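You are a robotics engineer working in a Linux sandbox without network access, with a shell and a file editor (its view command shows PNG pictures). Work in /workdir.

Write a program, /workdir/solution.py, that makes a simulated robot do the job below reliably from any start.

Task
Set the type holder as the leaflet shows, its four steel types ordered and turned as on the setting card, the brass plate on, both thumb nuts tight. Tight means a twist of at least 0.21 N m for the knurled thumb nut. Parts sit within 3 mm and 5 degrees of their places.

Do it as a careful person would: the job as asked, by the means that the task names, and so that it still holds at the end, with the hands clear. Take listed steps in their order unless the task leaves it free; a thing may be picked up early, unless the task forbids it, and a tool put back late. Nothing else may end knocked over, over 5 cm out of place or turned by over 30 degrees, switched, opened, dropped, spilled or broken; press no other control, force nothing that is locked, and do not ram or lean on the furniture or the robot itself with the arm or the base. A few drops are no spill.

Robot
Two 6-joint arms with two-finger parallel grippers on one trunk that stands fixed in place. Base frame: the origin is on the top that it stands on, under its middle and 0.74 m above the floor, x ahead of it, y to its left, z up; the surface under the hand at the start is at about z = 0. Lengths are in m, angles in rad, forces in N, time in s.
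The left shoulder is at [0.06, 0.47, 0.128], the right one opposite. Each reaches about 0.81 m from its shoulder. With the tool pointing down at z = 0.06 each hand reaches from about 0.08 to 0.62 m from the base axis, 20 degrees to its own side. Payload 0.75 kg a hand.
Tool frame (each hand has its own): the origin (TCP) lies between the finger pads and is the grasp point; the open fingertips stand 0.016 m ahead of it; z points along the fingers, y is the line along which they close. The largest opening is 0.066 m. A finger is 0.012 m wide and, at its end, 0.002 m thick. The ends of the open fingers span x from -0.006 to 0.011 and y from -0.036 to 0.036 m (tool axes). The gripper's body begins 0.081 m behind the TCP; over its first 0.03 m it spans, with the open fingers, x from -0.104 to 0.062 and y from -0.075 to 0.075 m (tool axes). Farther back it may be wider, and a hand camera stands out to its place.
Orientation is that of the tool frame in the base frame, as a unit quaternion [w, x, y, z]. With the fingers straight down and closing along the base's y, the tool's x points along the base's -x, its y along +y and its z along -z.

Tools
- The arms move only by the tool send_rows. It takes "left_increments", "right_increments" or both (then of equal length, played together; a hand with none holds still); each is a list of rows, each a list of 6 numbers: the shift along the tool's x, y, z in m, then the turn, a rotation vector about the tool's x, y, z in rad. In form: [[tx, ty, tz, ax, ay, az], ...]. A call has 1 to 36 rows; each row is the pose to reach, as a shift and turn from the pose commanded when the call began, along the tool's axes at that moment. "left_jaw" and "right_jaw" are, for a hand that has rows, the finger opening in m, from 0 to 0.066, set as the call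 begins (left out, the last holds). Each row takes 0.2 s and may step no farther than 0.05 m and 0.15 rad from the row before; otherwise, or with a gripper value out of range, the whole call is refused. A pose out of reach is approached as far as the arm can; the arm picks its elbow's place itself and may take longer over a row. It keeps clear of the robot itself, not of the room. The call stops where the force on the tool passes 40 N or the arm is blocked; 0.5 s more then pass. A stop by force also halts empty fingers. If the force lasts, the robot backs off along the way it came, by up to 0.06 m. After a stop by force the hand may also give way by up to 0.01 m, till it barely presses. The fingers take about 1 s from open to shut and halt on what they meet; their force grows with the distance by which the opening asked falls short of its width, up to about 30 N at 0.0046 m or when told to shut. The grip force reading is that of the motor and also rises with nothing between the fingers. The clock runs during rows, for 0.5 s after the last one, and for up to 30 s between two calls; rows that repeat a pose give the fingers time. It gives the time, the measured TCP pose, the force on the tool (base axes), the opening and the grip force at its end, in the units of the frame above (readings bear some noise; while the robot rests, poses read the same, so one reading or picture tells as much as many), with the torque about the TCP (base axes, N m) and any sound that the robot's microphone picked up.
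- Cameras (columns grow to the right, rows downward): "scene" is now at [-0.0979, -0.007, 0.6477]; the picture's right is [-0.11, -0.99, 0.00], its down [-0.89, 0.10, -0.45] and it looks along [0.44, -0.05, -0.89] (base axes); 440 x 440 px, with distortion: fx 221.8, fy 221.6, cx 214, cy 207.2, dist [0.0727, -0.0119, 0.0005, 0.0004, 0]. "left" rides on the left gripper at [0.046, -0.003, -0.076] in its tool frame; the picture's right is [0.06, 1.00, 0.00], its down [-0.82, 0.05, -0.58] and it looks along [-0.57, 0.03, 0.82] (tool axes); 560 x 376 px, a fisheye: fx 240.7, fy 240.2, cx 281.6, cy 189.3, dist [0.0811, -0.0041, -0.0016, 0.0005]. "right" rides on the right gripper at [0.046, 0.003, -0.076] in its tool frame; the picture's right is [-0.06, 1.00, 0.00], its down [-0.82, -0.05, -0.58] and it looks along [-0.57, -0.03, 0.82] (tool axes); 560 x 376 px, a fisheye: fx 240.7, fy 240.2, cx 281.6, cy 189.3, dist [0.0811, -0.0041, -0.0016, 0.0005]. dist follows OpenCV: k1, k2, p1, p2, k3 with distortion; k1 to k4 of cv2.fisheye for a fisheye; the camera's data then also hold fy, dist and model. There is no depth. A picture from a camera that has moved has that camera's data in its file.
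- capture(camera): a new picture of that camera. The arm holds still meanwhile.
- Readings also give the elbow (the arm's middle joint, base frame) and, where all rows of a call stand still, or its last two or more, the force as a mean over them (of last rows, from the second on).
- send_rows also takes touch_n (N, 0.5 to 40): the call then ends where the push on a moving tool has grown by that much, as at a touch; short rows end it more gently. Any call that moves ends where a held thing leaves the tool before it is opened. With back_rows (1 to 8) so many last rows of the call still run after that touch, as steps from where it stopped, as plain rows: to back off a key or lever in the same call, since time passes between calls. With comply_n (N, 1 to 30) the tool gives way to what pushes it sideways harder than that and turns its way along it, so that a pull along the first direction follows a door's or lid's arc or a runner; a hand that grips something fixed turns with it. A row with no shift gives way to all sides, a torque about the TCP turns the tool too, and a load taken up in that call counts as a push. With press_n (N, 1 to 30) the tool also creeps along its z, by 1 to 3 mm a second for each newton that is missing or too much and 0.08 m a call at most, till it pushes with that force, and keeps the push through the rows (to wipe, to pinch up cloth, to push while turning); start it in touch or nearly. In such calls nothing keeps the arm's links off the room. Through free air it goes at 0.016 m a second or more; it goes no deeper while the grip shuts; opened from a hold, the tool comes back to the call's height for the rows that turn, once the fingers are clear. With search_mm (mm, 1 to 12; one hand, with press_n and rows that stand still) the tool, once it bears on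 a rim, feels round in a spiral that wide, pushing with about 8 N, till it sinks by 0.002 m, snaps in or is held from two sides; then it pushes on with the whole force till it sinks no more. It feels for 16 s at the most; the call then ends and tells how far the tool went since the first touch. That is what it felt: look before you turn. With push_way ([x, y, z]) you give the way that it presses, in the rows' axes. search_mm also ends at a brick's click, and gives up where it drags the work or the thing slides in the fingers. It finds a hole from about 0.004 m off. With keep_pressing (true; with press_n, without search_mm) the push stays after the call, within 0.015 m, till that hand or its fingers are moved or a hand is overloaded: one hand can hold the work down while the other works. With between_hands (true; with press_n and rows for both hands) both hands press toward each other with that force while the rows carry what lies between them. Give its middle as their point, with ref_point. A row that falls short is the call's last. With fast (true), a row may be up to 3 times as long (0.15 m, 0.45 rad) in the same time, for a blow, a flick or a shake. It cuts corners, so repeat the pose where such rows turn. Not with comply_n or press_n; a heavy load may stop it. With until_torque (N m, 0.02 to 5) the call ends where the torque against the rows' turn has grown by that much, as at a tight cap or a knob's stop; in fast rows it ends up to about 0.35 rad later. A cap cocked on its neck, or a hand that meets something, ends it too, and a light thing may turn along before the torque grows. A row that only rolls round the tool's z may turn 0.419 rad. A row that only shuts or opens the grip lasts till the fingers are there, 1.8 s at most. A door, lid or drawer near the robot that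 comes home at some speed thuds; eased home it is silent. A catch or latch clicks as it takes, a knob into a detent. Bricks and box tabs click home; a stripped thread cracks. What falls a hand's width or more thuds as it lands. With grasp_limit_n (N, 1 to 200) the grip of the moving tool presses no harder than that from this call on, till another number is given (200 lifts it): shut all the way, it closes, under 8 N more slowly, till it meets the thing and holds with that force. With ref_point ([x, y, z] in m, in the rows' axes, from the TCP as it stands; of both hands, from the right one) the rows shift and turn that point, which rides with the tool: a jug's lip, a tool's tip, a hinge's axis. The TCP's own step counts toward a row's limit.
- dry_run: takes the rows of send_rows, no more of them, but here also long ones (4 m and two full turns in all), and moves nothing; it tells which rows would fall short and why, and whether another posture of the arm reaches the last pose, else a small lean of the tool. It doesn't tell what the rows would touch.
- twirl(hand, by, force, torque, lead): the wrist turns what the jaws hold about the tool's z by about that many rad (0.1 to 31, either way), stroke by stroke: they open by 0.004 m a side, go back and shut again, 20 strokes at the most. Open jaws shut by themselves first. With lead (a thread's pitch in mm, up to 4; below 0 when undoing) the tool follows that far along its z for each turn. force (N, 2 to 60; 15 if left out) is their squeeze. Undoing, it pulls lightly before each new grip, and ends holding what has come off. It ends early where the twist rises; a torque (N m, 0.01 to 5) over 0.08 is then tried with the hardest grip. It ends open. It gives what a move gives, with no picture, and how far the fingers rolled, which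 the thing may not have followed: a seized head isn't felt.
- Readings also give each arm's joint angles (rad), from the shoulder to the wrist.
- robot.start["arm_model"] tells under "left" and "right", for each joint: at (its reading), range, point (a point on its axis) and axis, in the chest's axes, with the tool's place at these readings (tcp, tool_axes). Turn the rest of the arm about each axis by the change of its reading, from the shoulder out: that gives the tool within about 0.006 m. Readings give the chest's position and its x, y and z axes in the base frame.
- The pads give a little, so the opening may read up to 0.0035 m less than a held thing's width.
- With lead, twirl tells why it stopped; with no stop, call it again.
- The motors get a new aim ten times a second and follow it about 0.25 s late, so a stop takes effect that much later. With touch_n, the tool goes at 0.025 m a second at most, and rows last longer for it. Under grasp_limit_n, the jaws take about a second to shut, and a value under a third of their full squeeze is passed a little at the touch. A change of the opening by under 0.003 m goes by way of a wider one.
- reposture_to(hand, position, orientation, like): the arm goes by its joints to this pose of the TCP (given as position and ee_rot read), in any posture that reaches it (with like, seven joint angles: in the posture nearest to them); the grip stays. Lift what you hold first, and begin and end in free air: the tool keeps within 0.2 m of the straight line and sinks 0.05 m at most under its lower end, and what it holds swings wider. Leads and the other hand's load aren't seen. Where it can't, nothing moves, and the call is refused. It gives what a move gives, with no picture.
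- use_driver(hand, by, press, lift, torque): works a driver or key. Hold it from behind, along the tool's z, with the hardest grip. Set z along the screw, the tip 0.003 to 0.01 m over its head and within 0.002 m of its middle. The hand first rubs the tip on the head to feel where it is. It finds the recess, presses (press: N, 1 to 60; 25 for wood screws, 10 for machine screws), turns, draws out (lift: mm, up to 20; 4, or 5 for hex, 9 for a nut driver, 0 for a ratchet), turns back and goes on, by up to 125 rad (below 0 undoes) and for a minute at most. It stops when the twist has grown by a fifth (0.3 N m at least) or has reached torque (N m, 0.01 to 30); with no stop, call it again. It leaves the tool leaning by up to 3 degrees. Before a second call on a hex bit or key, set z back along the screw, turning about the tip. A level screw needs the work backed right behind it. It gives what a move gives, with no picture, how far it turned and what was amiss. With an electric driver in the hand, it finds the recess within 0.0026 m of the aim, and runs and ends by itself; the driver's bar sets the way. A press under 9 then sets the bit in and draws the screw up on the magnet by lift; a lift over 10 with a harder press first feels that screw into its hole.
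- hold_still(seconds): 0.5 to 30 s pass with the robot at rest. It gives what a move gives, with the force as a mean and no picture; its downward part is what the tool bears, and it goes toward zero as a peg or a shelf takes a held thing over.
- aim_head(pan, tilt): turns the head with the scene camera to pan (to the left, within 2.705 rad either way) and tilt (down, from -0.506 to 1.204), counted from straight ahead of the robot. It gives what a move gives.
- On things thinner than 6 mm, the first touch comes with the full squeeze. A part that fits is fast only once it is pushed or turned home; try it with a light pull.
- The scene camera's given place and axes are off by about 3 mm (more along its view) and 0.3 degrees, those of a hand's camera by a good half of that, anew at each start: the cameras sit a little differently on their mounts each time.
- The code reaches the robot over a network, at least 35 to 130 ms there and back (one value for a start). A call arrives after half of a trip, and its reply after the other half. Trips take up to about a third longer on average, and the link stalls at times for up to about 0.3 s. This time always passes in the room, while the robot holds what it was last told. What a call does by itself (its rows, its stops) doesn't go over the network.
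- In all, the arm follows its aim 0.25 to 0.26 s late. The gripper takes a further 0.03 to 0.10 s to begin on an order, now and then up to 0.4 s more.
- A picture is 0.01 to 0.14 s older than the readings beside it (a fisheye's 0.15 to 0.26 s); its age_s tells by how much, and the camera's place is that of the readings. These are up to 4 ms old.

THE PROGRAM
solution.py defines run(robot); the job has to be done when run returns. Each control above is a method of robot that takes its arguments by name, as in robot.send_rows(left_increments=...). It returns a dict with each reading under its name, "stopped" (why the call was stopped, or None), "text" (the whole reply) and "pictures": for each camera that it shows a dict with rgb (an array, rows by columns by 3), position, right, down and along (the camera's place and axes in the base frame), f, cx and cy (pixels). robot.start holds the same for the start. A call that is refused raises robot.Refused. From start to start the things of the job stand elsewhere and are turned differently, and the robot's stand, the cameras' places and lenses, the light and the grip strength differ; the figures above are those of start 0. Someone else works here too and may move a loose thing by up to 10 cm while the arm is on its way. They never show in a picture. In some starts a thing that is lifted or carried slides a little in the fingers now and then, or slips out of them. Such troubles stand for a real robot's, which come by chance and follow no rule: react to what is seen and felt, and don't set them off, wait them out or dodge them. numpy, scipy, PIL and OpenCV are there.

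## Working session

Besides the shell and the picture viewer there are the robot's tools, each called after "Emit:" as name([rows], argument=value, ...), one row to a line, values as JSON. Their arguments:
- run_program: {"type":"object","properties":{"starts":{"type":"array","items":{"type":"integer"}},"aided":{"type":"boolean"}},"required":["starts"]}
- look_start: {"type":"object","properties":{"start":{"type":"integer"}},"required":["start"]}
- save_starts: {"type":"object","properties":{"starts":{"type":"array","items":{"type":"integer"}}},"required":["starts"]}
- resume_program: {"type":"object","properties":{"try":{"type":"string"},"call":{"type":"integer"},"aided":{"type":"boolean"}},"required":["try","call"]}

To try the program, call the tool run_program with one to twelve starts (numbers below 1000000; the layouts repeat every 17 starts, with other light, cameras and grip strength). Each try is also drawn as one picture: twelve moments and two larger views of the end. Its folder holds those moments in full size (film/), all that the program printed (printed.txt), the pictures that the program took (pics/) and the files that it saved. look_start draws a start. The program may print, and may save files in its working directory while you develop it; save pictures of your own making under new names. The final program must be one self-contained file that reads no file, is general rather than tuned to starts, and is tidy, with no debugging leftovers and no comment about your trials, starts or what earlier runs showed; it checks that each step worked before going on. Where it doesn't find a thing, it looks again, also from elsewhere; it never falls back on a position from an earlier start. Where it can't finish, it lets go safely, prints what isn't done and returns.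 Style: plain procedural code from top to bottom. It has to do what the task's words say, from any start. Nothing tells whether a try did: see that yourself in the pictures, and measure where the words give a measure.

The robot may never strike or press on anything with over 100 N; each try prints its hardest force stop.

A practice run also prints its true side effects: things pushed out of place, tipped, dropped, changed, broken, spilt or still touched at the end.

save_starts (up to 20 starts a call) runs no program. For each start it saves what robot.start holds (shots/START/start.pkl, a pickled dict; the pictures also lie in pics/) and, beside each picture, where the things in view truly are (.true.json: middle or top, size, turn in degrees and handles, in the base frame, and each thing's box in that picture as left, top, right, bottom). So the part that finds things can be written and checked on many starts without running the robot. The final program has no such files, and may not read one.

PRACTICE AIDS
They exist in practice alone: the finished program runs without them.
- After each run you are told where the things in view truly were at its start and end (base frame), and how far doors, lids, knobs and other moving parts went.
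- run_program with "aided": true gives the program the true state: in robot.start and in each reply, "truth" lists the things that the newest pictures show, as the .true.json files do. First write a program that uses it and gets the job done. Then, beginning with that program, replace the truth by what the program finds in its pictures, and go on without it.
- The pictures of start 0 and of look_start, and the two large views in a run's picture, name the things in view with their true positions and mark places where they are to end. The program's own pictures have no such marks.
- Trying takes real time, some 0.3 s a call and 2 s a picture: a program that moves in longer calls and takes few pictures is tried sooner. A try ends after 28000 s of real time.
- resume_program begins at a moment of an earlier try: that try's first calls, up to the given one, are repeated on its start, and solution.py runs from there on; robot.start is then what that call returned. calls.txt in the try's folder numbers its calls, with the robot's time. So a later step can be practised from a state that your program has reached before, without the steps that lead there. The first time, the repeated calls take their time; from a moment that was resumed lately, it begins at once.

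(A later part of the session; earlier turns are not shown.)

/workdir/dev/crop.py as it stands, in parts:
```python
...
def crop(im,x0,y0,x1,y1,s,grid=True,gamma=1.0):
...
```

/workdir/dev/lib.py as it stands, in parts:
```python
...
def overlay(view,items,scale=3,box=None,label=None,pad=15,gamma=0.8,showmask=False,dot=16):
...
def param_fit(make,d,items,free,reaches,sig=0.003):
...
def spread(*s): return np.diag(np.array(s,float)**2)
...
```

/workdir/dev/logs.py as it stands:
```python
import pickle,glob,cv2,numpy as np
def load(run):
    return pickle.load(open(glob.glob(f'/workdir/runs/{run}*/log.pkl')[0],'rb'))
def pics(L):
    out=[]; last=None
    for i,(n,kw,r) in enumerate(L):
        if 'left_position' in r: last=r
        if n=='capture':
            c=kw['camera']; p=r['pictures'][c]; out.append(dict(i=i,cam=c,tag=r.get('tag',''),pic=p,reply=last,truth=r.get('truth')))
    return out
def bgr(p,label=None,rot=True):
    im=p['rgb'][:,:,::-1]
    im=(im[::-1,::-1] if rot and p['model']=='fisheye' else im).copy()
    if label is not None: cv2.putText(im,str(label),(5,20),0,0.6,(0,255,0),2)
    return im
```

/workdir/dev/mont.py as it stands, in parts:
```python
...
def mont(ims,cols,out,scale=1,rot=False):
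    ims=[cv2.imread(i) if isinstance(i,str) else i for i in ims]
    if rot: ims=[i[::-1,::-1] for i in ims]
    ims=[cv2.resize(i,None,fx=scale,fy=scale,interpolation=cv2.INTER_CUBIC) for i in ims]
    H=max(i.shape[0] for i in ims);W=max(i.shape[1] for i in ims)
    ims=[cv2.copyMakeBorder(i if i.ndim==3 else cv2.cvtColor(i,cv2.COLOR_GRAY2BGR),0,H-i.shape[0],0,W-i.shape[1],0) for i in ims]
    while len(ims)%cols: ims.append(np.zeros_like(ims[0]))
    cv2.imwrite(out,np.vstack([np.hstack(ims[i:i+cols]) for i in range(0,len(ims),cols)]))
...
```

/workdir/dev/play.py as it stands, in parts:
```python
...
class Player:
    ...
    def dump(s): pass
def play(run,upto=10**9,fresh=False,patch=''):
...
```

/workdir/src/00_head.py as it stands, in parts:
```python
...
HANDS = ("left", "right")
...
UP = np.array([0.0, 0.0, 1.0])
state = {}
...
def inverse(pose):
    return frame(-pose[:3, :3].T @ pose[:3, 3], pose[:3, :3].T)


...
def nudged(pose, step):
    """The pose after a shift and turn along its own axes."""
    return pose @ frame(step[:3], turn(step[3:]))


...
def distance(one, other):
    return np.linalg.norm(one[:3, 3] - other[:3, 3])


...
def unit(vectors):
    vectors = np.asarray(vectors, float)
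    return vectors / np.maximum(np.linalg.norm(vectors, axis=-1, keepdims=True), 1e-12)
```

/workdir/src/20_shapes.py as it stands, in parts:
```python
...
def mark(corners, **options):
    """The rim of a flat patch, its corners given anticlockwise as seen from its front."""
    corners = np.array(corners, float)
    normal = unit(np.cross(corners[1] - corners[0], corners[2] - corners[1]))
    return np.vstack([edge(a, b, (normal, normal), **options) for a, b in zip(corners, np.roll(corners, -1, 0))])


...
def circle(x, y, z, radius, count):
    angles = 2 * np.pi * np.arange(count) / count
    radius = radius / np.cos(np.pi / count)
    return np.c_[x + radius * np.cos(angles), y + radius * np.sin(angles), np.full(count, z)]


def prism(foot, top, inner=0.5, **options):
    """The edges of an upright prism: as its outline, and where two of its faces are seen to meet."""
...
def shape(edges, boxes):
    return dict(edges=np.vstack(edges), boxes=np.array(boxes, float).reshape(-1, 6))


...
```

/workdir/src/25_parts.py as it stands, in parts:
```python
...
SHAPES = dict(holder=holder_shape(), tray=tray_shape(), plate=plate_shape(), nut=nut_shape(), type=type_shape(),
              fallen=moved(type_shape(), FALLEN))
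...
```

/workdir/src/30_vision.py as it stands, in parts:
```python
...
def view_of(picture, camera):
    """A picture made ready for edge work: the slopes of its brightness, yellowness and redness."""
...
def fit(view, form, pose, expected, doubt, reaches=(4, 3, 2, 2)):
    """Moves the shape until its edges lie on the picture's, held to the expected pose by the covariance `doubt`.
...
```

View /workdir/v/a.png

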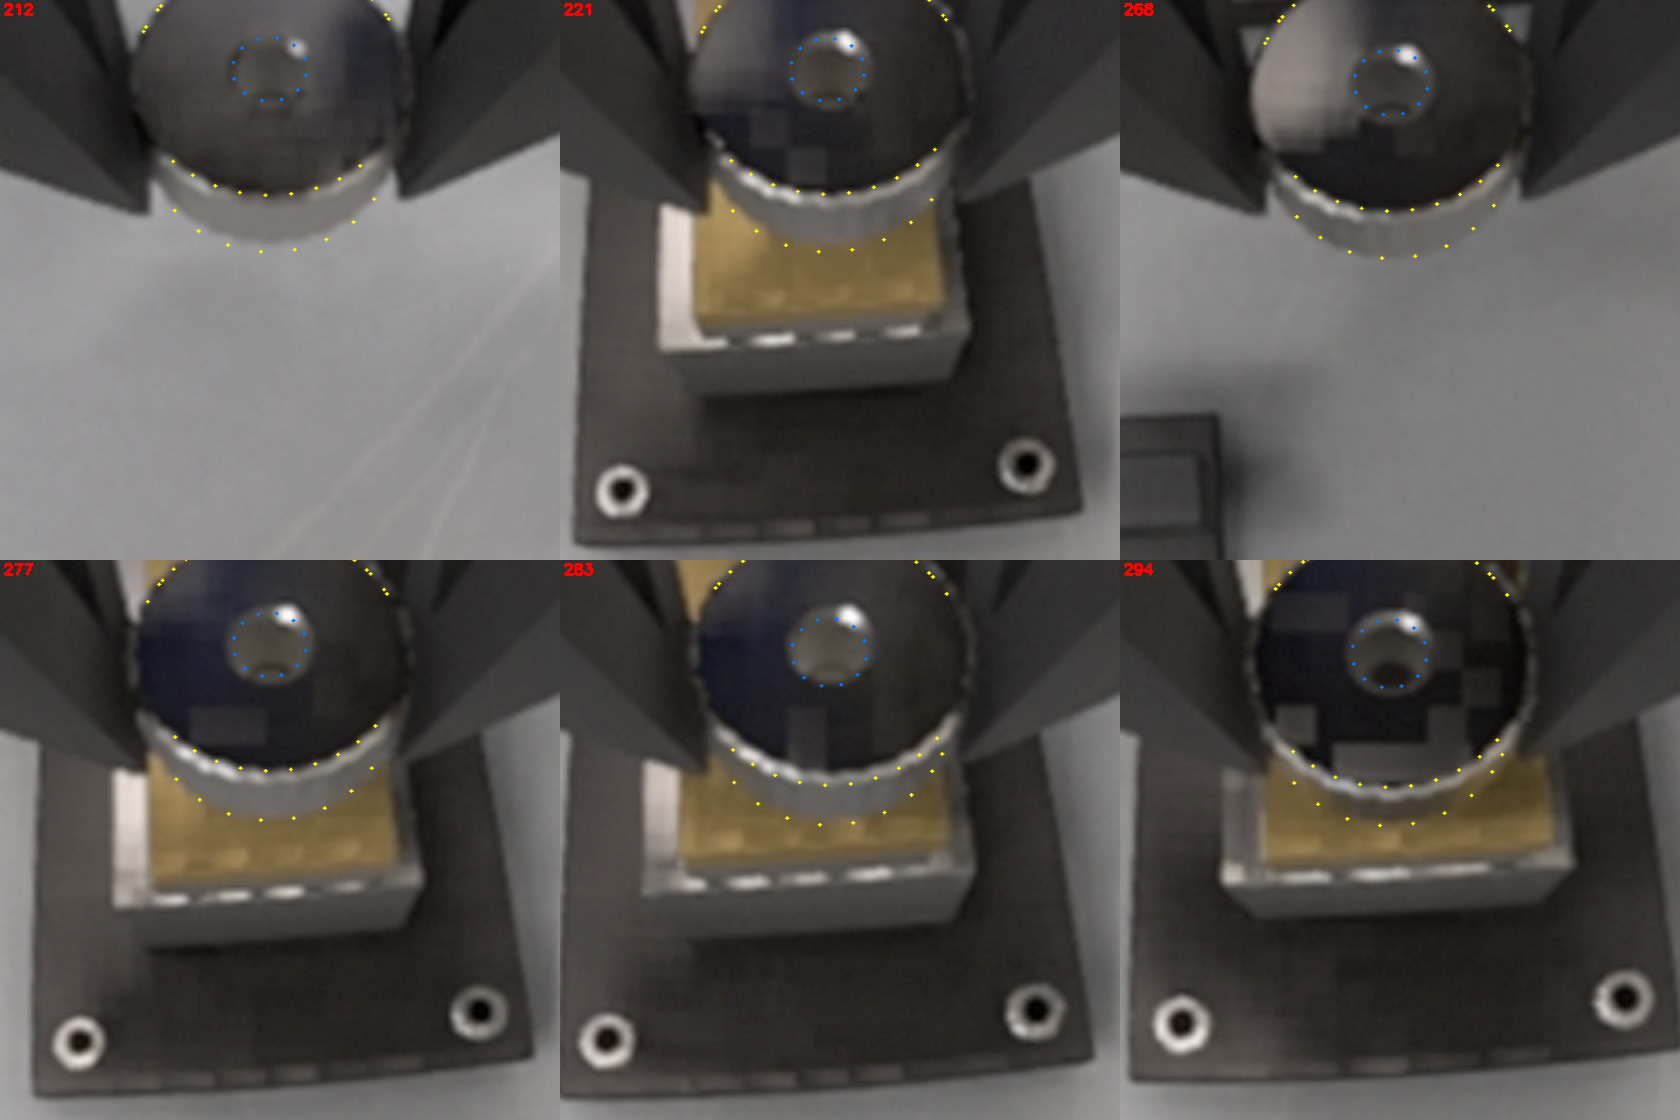

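```bash
cd /workdir; cat > /tmp/a.py <<'E'
import sys
exec(open('/workdir/dev/play.py').read())
run=sys.argv[1]
play(run)
out=[]
for s in S:
    s['nedges']=len(s['form']['edges'])
pickle.dump((S,{h:state[h]['mount'] for h in HANDS},state['holder']),open('/tmp/S_%s.pkl'%run,'wb'))
E
(python3 /tmp/a.py 017_start0; python3 /tmp/a.py 017_start3) > /tmp/o1 2>&1 & (python3 /tmp/a.py 017_start5; python3 /tmp/a.py 017_start8) > /tmp/o2 2>&1; wait; cat /tmp/o1 /tmp/o2; ls -la /tmp/S_*; cat dev/crop.py dev/mont.py
```

```text
Done.
Done.
Trouble: the nut does not sit in its place.
Trouble: the fingers did not close on the nut.
Trouble: the open fingers met something.
Trouble: the fingers did not close on the nut.
Trouble: the right arm has no free way.
Trouble: the right arm has no free way.
Trouble: the right arm has no free way.
Trouble: the right arm has no free way.
Trouble: the right arm has no free way.
Trouble: the right arm has no free way.
Trouble: the fingers did not close on the nut.
Not done: putting the left nut on, tightening the left nut.
Trouble: the fingers did not close on the fallen.
Done.
-rw-r--r-- 1 agent agent 79163200 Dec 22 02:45 /tmp/S_<function run at 0x7f1704b0c360>.pkl
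-rw-r--r-- 1 agent agent 72407468 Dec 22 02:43 /tmp/S_<function run at 0x7f276af04360>.pkl
-rw-r--r-- 1 agent agent 83341761 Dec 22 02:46 /tmp/S_<function run at 0x7fa297508360>.pkl
-rw-r--r-- 1 agent agent 82960645 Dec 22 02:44 /tmp/S_<function run at 0x7ffb12910360>.pkl
import sys,cv2,numpy as np
def crop(im,x0,y0,x1,y1,s,grid=True,gamma=1.0):
    if isinstance(im,str): im=cv2.imread(im)
    M=np.array([[s,0,-x0*s],[0,s,-y0*s]],float)
    o=cv2.warpAffine(im,M,(int((x1-x0)*s),int((y1-y0)*s)),flags=cv2.INTER_CUBIC)
    if gamma!=1: o=(255*(o/255.)**gamma).astype(np.uint8)
    if grid:
        for x in range(-(-x0//10)*10,x1,10):
            cv2.line(o,(int((x-x0)*s),0),(int((x-x0)*s),6),(0,255,0)); 
            if x%20==0: cv2.putText(o,str(x),(int((x-x0)*s)-10,18),0,0.4,(0,255,0))
        for y in range(-(-y0//10)*10,y1,10):
            cv2.line(o,(0,int((y-y0)*s)),(6,int((y-y0)*s)),(0,255,0)); cv2.putText(o,str(y),(8,int((y-y0)*s)+4),0,0.4,(0,255,0))
    return o
import sys,cv2,numpy as np
def mont(ims,cols,out,scale=1,rot=False):
    ims=[cv2.imread(i) if isinstance(i,str) else i for i in ims]
    if rot: ims=[i[::-1,::-1] for i in ims]
    ims=[cv2.resize(i,None,fx=scale,fy=scale,interpolation=cv2.INTER_CUBIC) for i in ims]
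    H=max(i.shape[0] for i in ims);W=max(i.shape[1] for i in ims)
    ims=[cv2.copyMakeBorder(i if i.ndim==3 else cv2.cvtColor(i,cv2.COLOR_GRAY2BGR),0,H-i.shape[0],0,W-i.shape[1],0) for i in ims]
    while len(ims)%cols: ims.append(np.zeros_like(ims[0]))
    cv2.imwrite(out,np.vstack([np.hstack(ims[i:i+cols]) for i in range(0,len(ims),cols)]))
if __name__=='__main__':
    mont(sys.argv[5:],int(sys.argv[2]),sys.argv[1],float(sys.argv[3]),int(sys.argv[4]))
```

```bash
cd /workdir; mkdir -p data; i=0; for n in 0 5 3 8; do f=$(ls -tr /tmp/S_\<* | head -1); echo $n; python3 - "$f" <<'E'
import sys,pickle
S,m,h=pickle.load(open(sys.argv[1],'rb')); print(h[:3,3])
E
mv "$f" data/S_tmp$i.pkl; i=$((i+1)); done
```

```text
0
[ 0.24881065 -0.02938962  0.        ]
5
[ 0.10156869 -0.02260017  0.        ]
3
[0.19922539 0.06907238 0.        ]
8
[0.09442848 0.02302745 0.        ]
```

```bash
cd /workdir; mv data/S_tmp0.pkl data/S_017_0.pkl; mv data/S_tmp1.pkl data/S_017_5.pkl; mv data/S_tmp2.pkl data/S_017_3.pkl; mv data/S_tmp3.pkl data/S_017_8.pkl
cat > /tmp/a.py <<'E'
exec(open('/workdir/dev/lib.py').read())
import pickle
ims=[]
for r in (0,3,5,8):
    S,m,h=pickle.load(open('data/S_017_%d.pkl'%r,'rb'))
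    calls=sorted({s['i'] for s in S if s['name']=='nut' and s['view']['model']=='fisheye'})
    for i in calls:
        s=max([s for s in S if s['i']==i and s['name']=='nut'],key=lambda s:s['score'])
        d=distance(s['pose'],s['view']['camera'])
        if d<0.125 and s['score']>0.4 and abs(s['pose'][2,2]-1)<0.01:
            ims.append(overlay(dict(s['view'],mask=s['view']['mask']*0+1),[(s['form'],s['pose'])],4,50,'%d %d %.2f'%(r,i,s['score']),dot=0))
print(len(ims)); mont(ims[:16],4,'v/a.png')
E
python3 /tmp/a.py
```

```text
10
```

View /workdir/v/a.png

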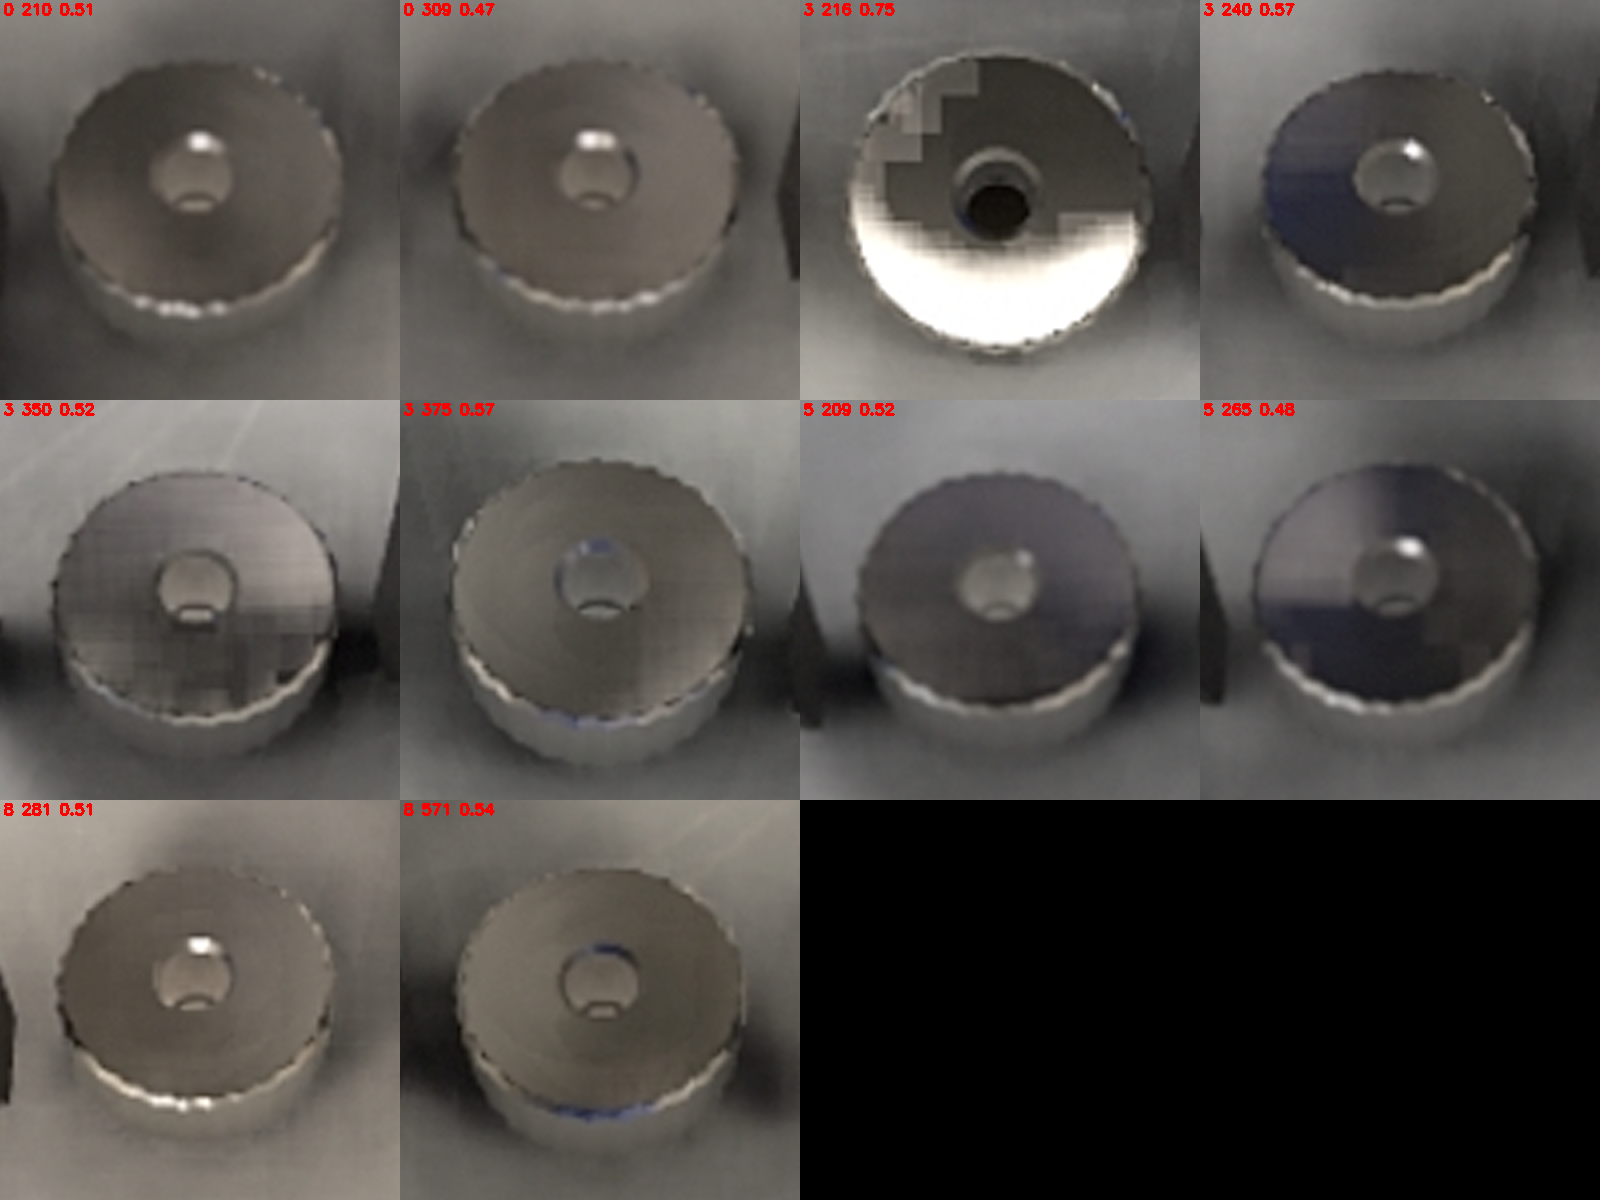

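```bash
cd /workdir; grep -hE 'in hand|locate|shut' runs/017_start{0,3,8}/notes.txt | grep -E 'plate|width 3[12]' | cut -c1-120; sed -n '/take plate/,/seated plate/p' runs/017_start5/notes.txt | cut -c1-150; sed -n '/take fallen/,/take 7/p' runs/017_start8/notes.txt | cut -c1-220;  cat > /tmp/a.py <<'E'
exec(open('/workdir/dev/lib.py').read())
import pickle
ims=[]
S,m,h=pickle.load(open('data/S_017_5.pkl','rb'))
for i in sorted({s['i'] for s in S if s['name']=='plate' and s['view']['model']=='fisheye'}):
    s=max([s for s in S if s['i']==i and s['name']=='plate'],key=lambda s:s['score'])
    ims.append(overlay(s['view'],[(s['form'],s['pose'])],1,'all','%d %.2f'%(i,s['score'])))
mont(ims[:6],3,'v/a.png')
L=pickle.load(open('runs/017_start8/log.pkl','rb'))
for i in range(140,153):
    n,kw,r=L[i]; print(i,n,len(kw.get('left_increments',[])),r.get('left_position'),r.get('left_wrist_force'),(r.get('stopped') or '')[:100], [l[:200] for l in r['text'].split('\n') if 'short' in l])
E
python3 /tmp/a.py
```

```text
#176 locate plate [ 3.5  0.4  0.4  0.1 -0.   0.6] 0.78
#181 locate plate [-0.   0.6 -0.2  0.   0.   0. ] 0.67
#182 shut plate right [ 0.1 -0.8 -0.7  0.3  0.   0. ] 31.60 30.00
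#184 in hand [ 0.  -0.6 -0.5  0.1  0.   0. ] 0.55 width 31.60
#189 in hand [-0.  -0.7  0.4  0.  -0.   0. ] 0.52 width 31.60
#193 in hand [-0.   0.   0.  -0.1 -0.   0. ] 0.52 width 31.60
#197 in hand [ 0.  -0.4  0.   0.2  0.1 -0.1] 0.58 width 31.60
#176 locate plate [-2.9  1.4 -1.6 -0.1  0.1  0.3] 0.80
#180 locate plate [-0.6  0.7  0.   0.1 -0.   0.1] 0.72
#183 shut plate right [ 0.6  1.3  0.4 -0.1  0.1  0.1] 32.10 30.00
#185 in hand [ 0.2 -0.6 -0.2  0.1  0.   0. ] 0.59 width 32.10
#190 in hand [-0.  -0.3  0.1 -0.4 -0.  -0. ] 0.61 width 32.10
#194 in hand [ 0. -0.  0. -0. -0.  0.] 0.60 width 32.10
#200 in hand [ 0.   0.   0.1  0.2  0.  -0. ] 0.63 width 32.10
#248 locate plate [-2.  -0.5  0.8  0.3 -0.  -0. ] 0.78
#252 locate plate [ 0.7  0.9 -0.  -0.   0.  -0.1] 0.72
#253 shut plate right [ 1.   0.3 -0.6  0.2 -0.1 -0.3] 31.90 30.20
#255 in hand [ 0.1  0.9  0.4 -0.1  0.  -0.3] 0.62 width 31.90
#260 in hand [-0.  -0.   0.1 -0.   0.   0. ] 0.59 width 31.90
#263 in hand [ 0.   0.3 -0.1 -0.1  0.  -0. ] 0.62 width 31.90
#269 in hand [ 0.   0.4 -0.1  0.   0.   0.1] 0.67 width 31.90
#166 take plate right direct 0.20 lean 0.00 [  67.3 -282.4   14. ] [101.6 -22.6  50. ]
#173 locate plate [-3.6  3.9  6.6  0.5 -0.   0.3] 0.74
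#177 locate plate [-0.5  0.3 -0.3 -0.3 -0.   0. ] 0.67
#178 shut plate right [-0.2 -0.2 -1.  -0.2 -0.4  0.2] 31.80 33.00
#180 in hand [-0.1  2.4 -0.5 17.   0.  -0. ] 0.57 width 31.80
#185 in hand [ 0.1  0.2 -0.7 12.1  0.  -0.1] 0.53 width 31.80
#185 holder [-0.6 -1.1 -8.4 -0.6  0.2 -0. ] 0.68
#189 in hand [ 0.   1.2  0.2  0.5  0.  -0. ] 0.54 width 31.80
#189 holder [-0.7 -1.  -1.2 -0.1  0.1 -0. ] 0.77
#189 off [ 1.5  2.3 29.1  0.4  0.1 -0.1]
#192 settled [-0.1  0.5 23.2  0.1 -0.1  0. ]
#193 lowered [-0.8 -0.1 15.3 -0.2  0.5 -0. ] [-0.4, 1.0, 0.8]
#194 after [-1.1  0.1 -0.4 -0.2 -0.3  0.2] [0.2, 5.0, 6.9]
#195 in hand [-0.1  0.7 -0.1  0.5  0.  -0.1] 0.57 width 31.80
#195 holder [-0.4  0.1 -0.4  0.2  0.  -0. ] 0.77
#195 seen after [-0.9  0.8 -0.1  0.2 -0.3  0. ]
#198 holder [ 0.3 -0.5  0.4  0.1  0.  -0.1] 0.88
#198 seated plate [ 0.8 -0.2  0.4  0.1  0.   0.1] 0.68
#136 take fallen left relay 0.63 lean 0.00 [133.7 346.5  -0. ] [180. -30.   0.]
#143 locate fallen [-2.2  1.1 -2.4  0.3  0.3  1. ] 0.65
#148 locate fallen [ 0.1  0.  -0.3 -0.  -0.  -0.2] 0.69
#151 shut fallen left [ -3.9  -4.3 -29.7   2.   -1.3   0. ] 0.10 22.90
#151 TROUBLE the fingers did not close on the fallen
#153 search ('7', 'fallen') 0
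#161 examine [136.7 329.6  -0. ] fallen 0.79 3 0.71
#161 take fallen left relay 0.60 lean 0.32 [134.1 348.   -0. ] [180. -30.   0.]
#165 locate fallen [-0.3 -1.1 -0.  -0.  -0.  -1.1] 0.62
#170 locate fallen [-1.3 -0.3  0.  -0.  -0.  -0.4] 0.57
#173 shut fallen left [-0.3 -0.7 -3.5  0.3  0.1 -0.1] 17.10 30.20
#175 in hand [-1.3 -0.   2.6 -0.1 -3.8 -0.8] 0.70 width 17.10
#180 in hand [ 1.9 -0.1 -1.9  0.1 -6.4  0.1] 0.81 width 17.10
#182 press 2 {} None [] [-1.2, 2.7, 3.6]
#182 put down [0.1 0.6 2.2 0.  0.3 0.1]
#184 take fallen left direct 0.18 lean 0.92 [180.1 -29.4   0. ] [210.  69.  20.]
#190 locate fallen [-2.5  1.   1.   0.5 -0.6 -0.2] 0.66
#194 locate fallen [ 0.7 -0.   0.5  0.2  0.3  0. ] 0.61
#195 shut fallen left [-0.2  0.8 -0.4  0.1  0.2 -0. ] 17.20 30.90
#197 in hand [-1.5 -0.2  0.6  0.1  5.8 -0.3] 0.56 width 17.20
#202 in hand [ 0.8  0.2  0.4 -0.1 -1.   0.2] 0.61 width 17.20
#204 press 2 {} None [] [-0.6, 0.2, 4.8]
#204 put down [ 3.2 -0.5 -0.8  0.2 -0.3 -0.3]
#211 examine [210.4  60.9   0. ] 7 0.60 7 0.94
#211 take 7 left direct 0.54 lean 0.15 [211.4  59.5   0. ] [94.5 62.  24. ]
140 dry_run 7 None None  []
141 send_rows 7 [0.1413, 0.3435, 0.1421] [0.7, -0.6, 1.9]  []
142 send_rows 5 [0.1365, 0.3438, 0.0596] [0.2, -0.6, 2.5]  []
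143 capture 0 None None  []
144 send_rows 2 [0.1363, 0.3438, 0.0582] [0.4, -0.6, 2.4]  ["left hand out of reach, approached as far as the arm can: row 1 (row 1: the arm would meet the robot's body; short by 0.008 m and 0.017 rad)"]
145 send_rows 3 [0.1373, 0.3423, 0.0565] [0.0, -0.8, 1.4]  ["left hand out of reach, approached as far as the arm can: row 2 (row 2: the arm would meet the robot's body; short by 0.033 m and 0.017 rad)"]
146 send_rows 3 [0.138, 0.3405, 0.054] [0.1, 0.2, 2.9]  ["left hand out of reach, approached as far as the arm can: row 2 (row 2: the arm would meet the robot's body; short by 0.029 m and 0.017 rad)"]
147 send_rows 2 [0.138, 0.3406, 0.0539] [-0.2, 0.9, 1.8]  []
148 capture 0 None None  []
149 send_rows 3 [0.1384, 0.3392, 0.0521] [0.8, 0.3, 1.6]  ["left hand out of reach, approached as far as the arm can: row 2 (row 2: the arm would meet the robot's body; short by 0.031 m and 0.017 rad)"]
150 send_rows 3 [0.1387, 0.3378, 0.0499] [-0.5, -0.4, 2.5]  ["left hand out of reach, approached as far as the arm can: row 2 (row 2: the arm would meet the robot's body; short by 0.028 m and 0.035 rad)"]
151 send_rows 2 [0.1385, 0.338, 0.0495] [-0.3, -2.5, 0.5]  []
152 send_rows 2 [0.1393, 0.3386, 0.0491] [0.6, 1.8, 1.2]  []
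```

View /workdir/v/a.png

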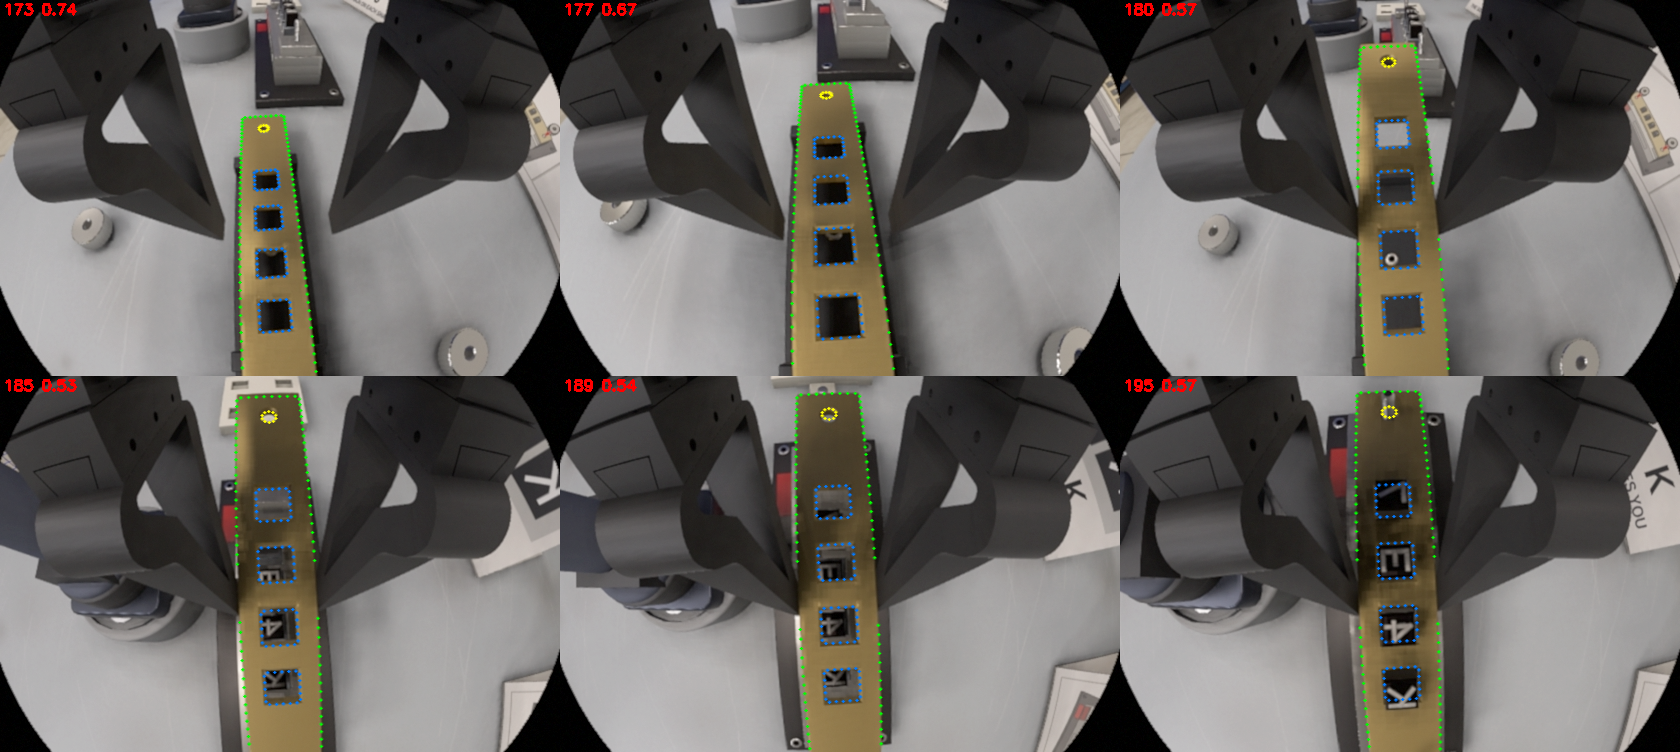

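```bash
cd /workdir; grep -o '"name": "knurled[^}]*' shots/0/pics/000_scene.true.json | head -2; python3 - <<'E'
import json
for t in json.load(open('/workdir/shots/0/pics/000_scene.true.json'))['things']:
    if 'nut' in t['name'] or 'plate' in t['name']: print(t)
E
cat > /tmp/a.py <<'E'
exec(open('/workdir/dev/lib.py').read())
import pickle
items=[];labels=[]
for r in (0,3,5,8):
    S,m,h=pickle.load(open('data/S_017_%d.pkl'%r,'rb'))
    calls=sorted({s['i'] for s in S if s['name']=='nut' and s['view']['model']=='fisheye'})
    for i in calls:
        s=max([s for s in S if s['i']==i and s['name']=='nut'],key=lambda s:s['score'])
        d=distance(s['pose'],s['view']['camera'])
        if d<0.17 and s['score']>0.4:
            v=view_of(s['view'],s['view']['camera']); v['mask']=s['view']['mask']
            items.append([v,s['pose'],s['pose'],spread(.005,.005,.005,.02,.02,.001)]); labels.append((r,i,d))
print(len(items))
pickle.dump((items,labels),open('data/nuts.pkl','wb'))
def make(d):
    edges=[prism(circle(0,0,d['z0'],d['R'],24),d['z1'],inner=0,weight=0.5),mark(circle(0,0,0.015,d['r'],36)),mark(circle(0,0,0.015,d['h'],16),weight=1.5)]
    return shape(edges,SHAPES['nut']['boxes']*0.97)
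d=dict(z0=0.0008,R=0.014,z1=0.0143,r=0.0133,h=0.0042)
for k in range(3): d=param_fit(make,d,items,['z0','z1','r','h'],(3,2,1.5,1.5))
ims=[overlay(it[0],[(make(d),it[1])],4,50,'%d %d'%l[:2],dot=18) for it,l in zip(items,labels) if l[2]<0.125]
mont(ims[::3][:16],4,'v/a.png')
E
python3 /tmp/a.py
```

```text
"name": "knurled thumb nut", "centre": [0.302, -0.286, 0.008], "size": [0.028, 0.028, 0.015], "yaw": 73.0, "tilt": 0, "foot_top_z": [0.0, 0.015], "box": [278, 174, 287, 183]
"name": "knurled thumb nut", "centre": [0.333, -0.058, 0.008], "size": [0.028, 0.028, 0.015], "yaw": -88.0, "tilt": 0, "foot_top_z": [0.0, 0.015], "box": [211, 173, 219, 182]
{'name': 'brass retaining plate', 'centre': [0.213, -0.29, 0.017], 'size': [0.2, 0.032, 0.006], 'yaw': -90.0, 'tilt': 0, 'foot_top_z': [0.014, 0.02], 'box': [259, 193, 324, 208]}
{'name': 'knurled thumb nut', 'centre': [0.302, -0.286, 0.008], 'size': [0.028, 0.028, 0.015], 'yaw': 73.0, 'tilt': 0, 'foot_top_z': [0.0, 0.015], 'box': [278, 174, 287, 183]}
{'name': 'knurled thumb nut', 'centre': [0.333, -0.058, 0.008], 'size': [0.028, 0.028, 0.015], 'yaw': -88.0, 'tilt': 0, 'foot_top_z': [0.0, 0.015], 'box': [211, 173, 219, 182]}
64
score 0.659 {'z0': 3.28, 'z1': 14.61, 'r': 13.79, 'h': 4.31}
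score 0.662 {'z0': 3.37, 'z1': 14.6, 'r': 13.78, 'h': 4.32}
score 0.662 {'z0': 3.37, 'z1': 14.61, 'r': 13.78, 'h': 4.32}
```

View /workdir/v/a.png

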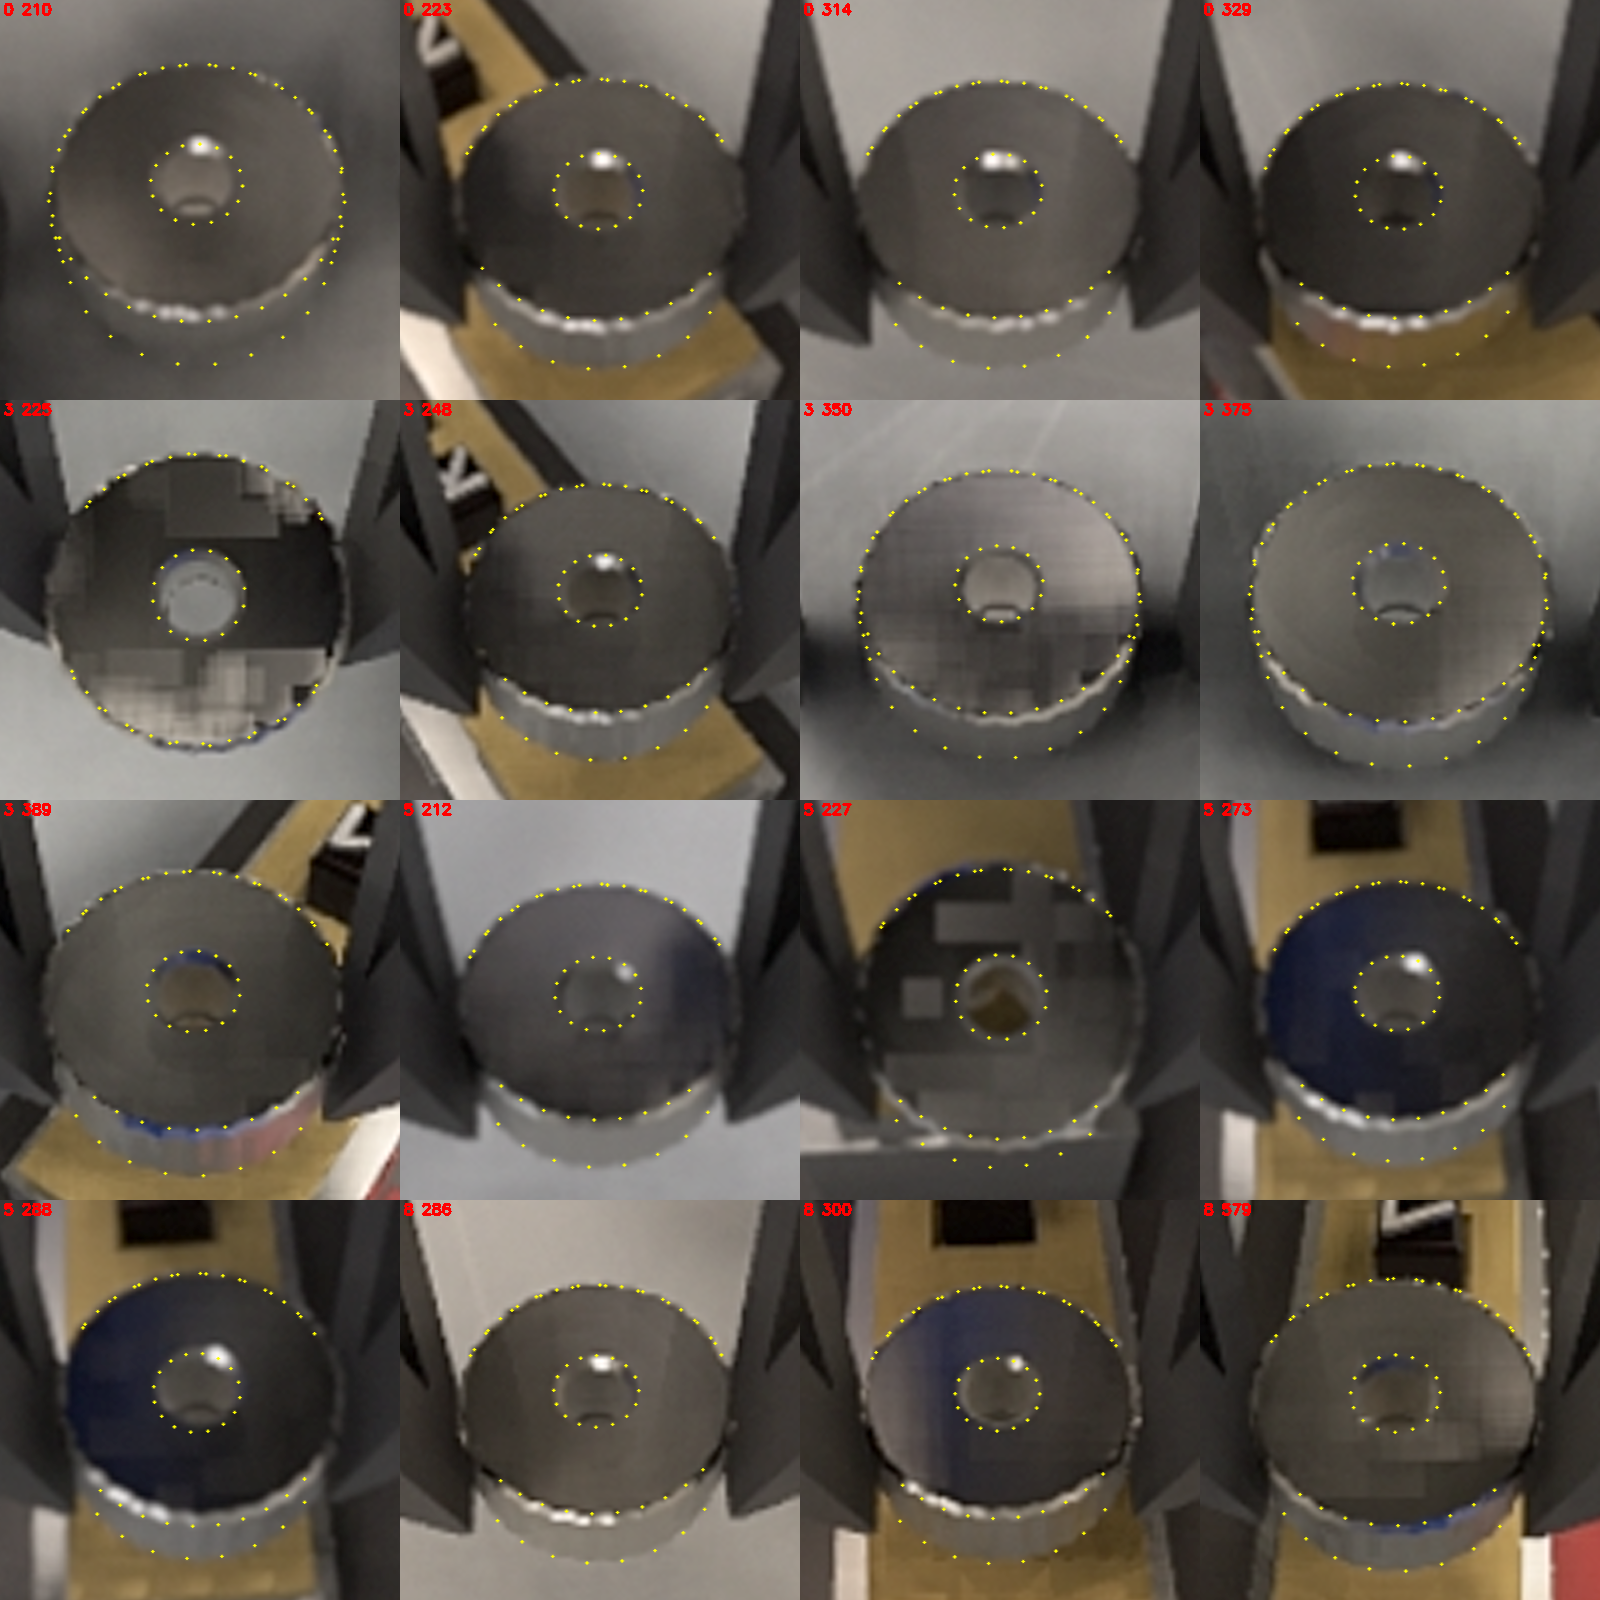

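```bash
cd /workdir; cat > /tmp/a.py <<'E'
exec(open('/workdir/dev/lib.py').read())
import pickle
np.set_printoptions(precision=1)
def make(d):
    edges=[prism(circle(0,0,d['z0'],d['R'],24),d['z1'],inner=0,weight=d['w']),mark(circle(0,0,0.015,d['r'],36)),mark(circle(0,0,0.015,d['h'],16),weight=1.5)]
    return shape(edges,SHAPES['nut']['boxes']*0.97)
models=[SHAPES['nut']]+[make(dict(z0=.0033,R=R,z1=.0145,r=r,h=h,w=.5)) for R,r,h in((.014,.01378,.0043),(.014,.0135,.0042),(.0138,.0134,.0042))]
for r,calls in ((0,(228,329)),(3,(258,395)),(5,(294,)),(8,(300,588))):
    S,m,h=pickle.load(open('data/S_017_%d.pkl'%r,'rb'))
    for i in calls:
        s=max([s for s in S if s['i']==i and s['name']=='nut'],key=lambda s:s['score'])
        hs=max([s for s in S if s['i']==i and s['name']=='?'],key=lambda s:s['score'])
        v=view_of(s['view'],s['view']['camera']); v['mask']=s['view']['mask']
        T=inverse(hs['pose'])@hs['view']['camera']@inverse(v['camera'])
        eye=(T@v['camera'])[:3,3]
        print(r,i)
        for f in models:
            p,sc,_=max([fit(v,f,nudged(s['pose'],np.r_[x,y,z,0,0,0]*1e-3),s['pose'],spread(.01,.01,.01,.06,.06,.001),(4,3,2,2)) for x in(-1,1) for y in (-1,1) for z in (0,2)],key=lambda a:a[1])
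            q=T@p; stud=np.array([0,np.sign(q[1,3])*.086,.062]); e=q[:3,3]-stud; los=unit(q[:3,3]-eye); hz=unit(los*(1,1,0)); 
            print('   along %.1f across %.1f z %.1f  tilt %.1f %.1f score %.2f'%(e@hz*1e3,e@np.cross(UP,hz)*1e3,e[2]*1e3,np.degrees(q[:3,2]@hz),np.degrees(q[:3,2]@np.cross(UP,hz)),sc),p[:3,3]*1e3)
E
python3 /tmp/a.py
```

```text
0 228
   along 2.4 across 0.7 z -1.7  tilt -2.0 -0.9 score 0.63 [-2.5 -0.  24. ]
   along 1.9 across 0.7 z -1.4  tilt -0.8 -0.3 score 0.65 [-2.   0.1 23.7]
   along 1.5 across 0.7 z -0.3  tilt -1.7 -0.3 score 0.63 [-1.6  0.  22.6]
   along 1.0 across 0.7 z 0.3  tilt -1.5 -0.3 score 0.64 [-1.2  0.1 22. ]
0 329
   along 1.1 across -0.0 z -2.2  tilt -0.3 -0.1 score 0.61 [-4.3 -0.1 24.1]
   along 0.7 across -0.2 z -1.9  tilt 0.5 0.3 score 0.74 [-4.  -0.2 23.8]
   along 0.4 across -0.1 z -1.1  tilt -0.3 -0.1 score 0.74 [-3.7 -0.1 23. ]
   along -0.0 across -0.1 z -0.4  tilt -0.3 -0.1 score 0.74 [-3.2 -0.1 22.3]
3 258
   along 3.6 across 0.4 z -3.2  tilt -1.7 -1.1 score 0.63 [-1.8 -0.2 23.5]
   along 3.0 across 0.5 z -2.8  tilt -0.3 -1.0 score 0.68 [-1.2 -0.1 23. ]
   along 2.3 across 0.4 z -1.5  tilt -0.9 -0.6 score 0.67 [-0.6 -0.2 21.7]
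   along 1.8 across 0.3 z -0.8  tilt -0.8 -0.6 score 0.68 [-0.2 -0.2 21. ]
3 395
   along 1.7 across 0.1 z -1.2  tilt 0.3 0.9 score 0.58 [ 1.3 -0.2 18.6]
   along 2.1 across 0.2 z -1.9  tilt 0.6 1.1 score 0.68 [ 1.  -0.1 19.2]
   along 1.7 across 0.2 z -0.9  tilt -0.2 0.9 score 0.68 [ 1.3 -0.1 18.3]
   along 1.4 across 0.2 z -0.4  tilt -0.1 1.1 score 0.67 [ 1.7 -0.1 17.7]
5 294
   along 2.0 across 1.6 z -3.6  tilt 1.0 -0.1 score 0.60 [-0.5  0.3 19.5]
   along 1.6 across 1.5 z -3.2  tilt 2.1 0.1 score 0.73 [-0.1  0.3 19.1]
   along 1.5 across 1.5 z -2.3  tilt 0.8 0.3 score 0.70 [ 0.1  0.3 18.3]
   along 1.2 across 1.6 z -1.7  tilt 0.9 0.1 score 0.72 [ 0.5  0.3 17.7]
8 300
   along 4.0 across 0.4 z -3.4  tilt -1.4 -0.2 score 0.59 [-5.4 -0.  27.3]
   along 3.2 across 0.4 z -2.7  tilt -0.2 -0.5 score 0.77 [-4.7  0.1 26.5]
   along 2.4 across 0.4 z -1.3  tilt -0.3 -0.4 score 0.77 [-3.9  0.1 25.1]
   along 2.2 across 0.4 z -0.9  tilt -0.6 -0.3 score 0.79 [-3.7  0.1 24.6]
8 588
   along 2.0 across -0.2 z -1.7  tilt -0.3 -0.3 score 0.66 [-2.1 -0.  20.7]
   along 1.9 across -0.1 z -1.6  tilt 0.6 0.2 score 0.69 [-1.9  0.1 20.7]
   along 1.5 across -0.1 z -0.7  tilt -0.1 0.2 score 0.69 [-1.5  0.  19.8]
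   along 1.1 across -0.1 z -0.1  tilt -0.1 0.3 score 0.70 [-1.2 -0.  19.2]
```

```bash
cd /workdir; cat > /tmp/a.py <<'E'
import pickle,glob,re,collections
seen=collections.Counter()
for f in sorted(glob.glob('runs/01[1-7]*/log.pkl')):
    L=pickle.load(open(f,'rb'))
    for i,(n,kw,r) in enumerate(L):
        if n=='dry_run' and r and 'fall short' in r['text']:
            rows=len(list(kw.values())[0])
            nxt=L[i+1][0]=='dry_run' and 'fall short' not in L[i+1][2]['text']
            k=re.sub(r'[\d.]+','N',r['text'])
            seen[k,nxt]+=1
            if seen[k,nxt]==1: print(f[5:16],i,rows,nxt,r['text'][:420])
E
python3 /tmp/a.py; ls dev
```

```text
017_start5/ 434 6 False right hand would fall short: row 6 (row 6: the arm would meet the robot's body; short by 0.029 m and 0.0 rad; no clear posture reaches the last pose from here)
017_start5/ 474 12 False right hand would fall short: row 12 (row 12: the arm would meet the robot's body; short by 0.021 m and 0.0 rad; no clear posture reaches the last pose from here; it does with the tool turned by [-0.035, 0.524, 0.017] rad about the base axes)
017_start5/ 484 12 False right hand would fall short: row 12 (row 12: the arm would meet the robot's body; short by 0.021 m and 0.0 rad; no clear posture reaches the last pose from here; it does with the tool turned by [-0.524, -0.035, -0.017] rad about the base axes)
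017_start5/ 493 36 True right hand would fall short: row 36 (row 36: the arm would meet the robot's body; short by 0.021 m and 0.0 rad; no clear posture reaches the last pose from here; it does with the tool turned by [-0.524, -0.035, -0.017] rad about the base axes)
an1.py
arm0.py
base.py
cam0.py
crop.py
edge0.py
ex1.py
ex2.py
ex3.py
ex4.py
ex5.py
ex6.py
fing.py
g0.py
h1.py
h2.py
k1.py
k2.py
k3.py
lib.py
lib0.py
logs.py
mod0.py
mont.py
n.sh
p1.py
param.py
play.py
plot.py
rec.py
replay.py
t1.py
t2.py
tools.py
```

```bash
cd /workdir; ls runs/017_start8/film | head -30; python3 - <<'E'
import sys; sys.path.insert(0,'/workdir/dev')
import cv2,glob
from mont import mont
from crop import crop
fs=sorted(glob.glob('/workdir/runs/017_start8/film/*'))
print([ (f.split('/')[-1],cv2.imread(f).shape) for f in fs if f.endswith('png')][:14])
ims=[crop(f,120,120,340,300,2.6,grid=False,gamma=0.55) for f in fs[:12] if f.endswith('png')]
mont(ims[3:12],3,'/workdir/v/a.png')
E
```

```text
00_0s.png
01_35s.png
02_83s.png
03_117s.png
04_173s.png
05_303s.png
06_425s.png
07_654s.png
08_769s.png
09_899s.png
10_1108s.png
11_1230s.png
[('00_0s.png', (400, 640, 3)), ('01_35s.png', (400, 640, 3)), ('02_83s.png', (400, 640, 3)), ('03_117s.png', (400, 640, 3)), ('04_173s.png', (400, 640, 3)), ('05_303s.png', (400, 640, 3)), ('06_425s.png', (400, 640, 3)), ('07_654s.png', (400, 640, 3)), ('08_769s.png', (400, 640, 3)), ('09_899s.png', (400, 640, 3)), ('10_1108s.png', (400, 640, 3)), ('11_1230s.png', (400, 640, 3))]
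```

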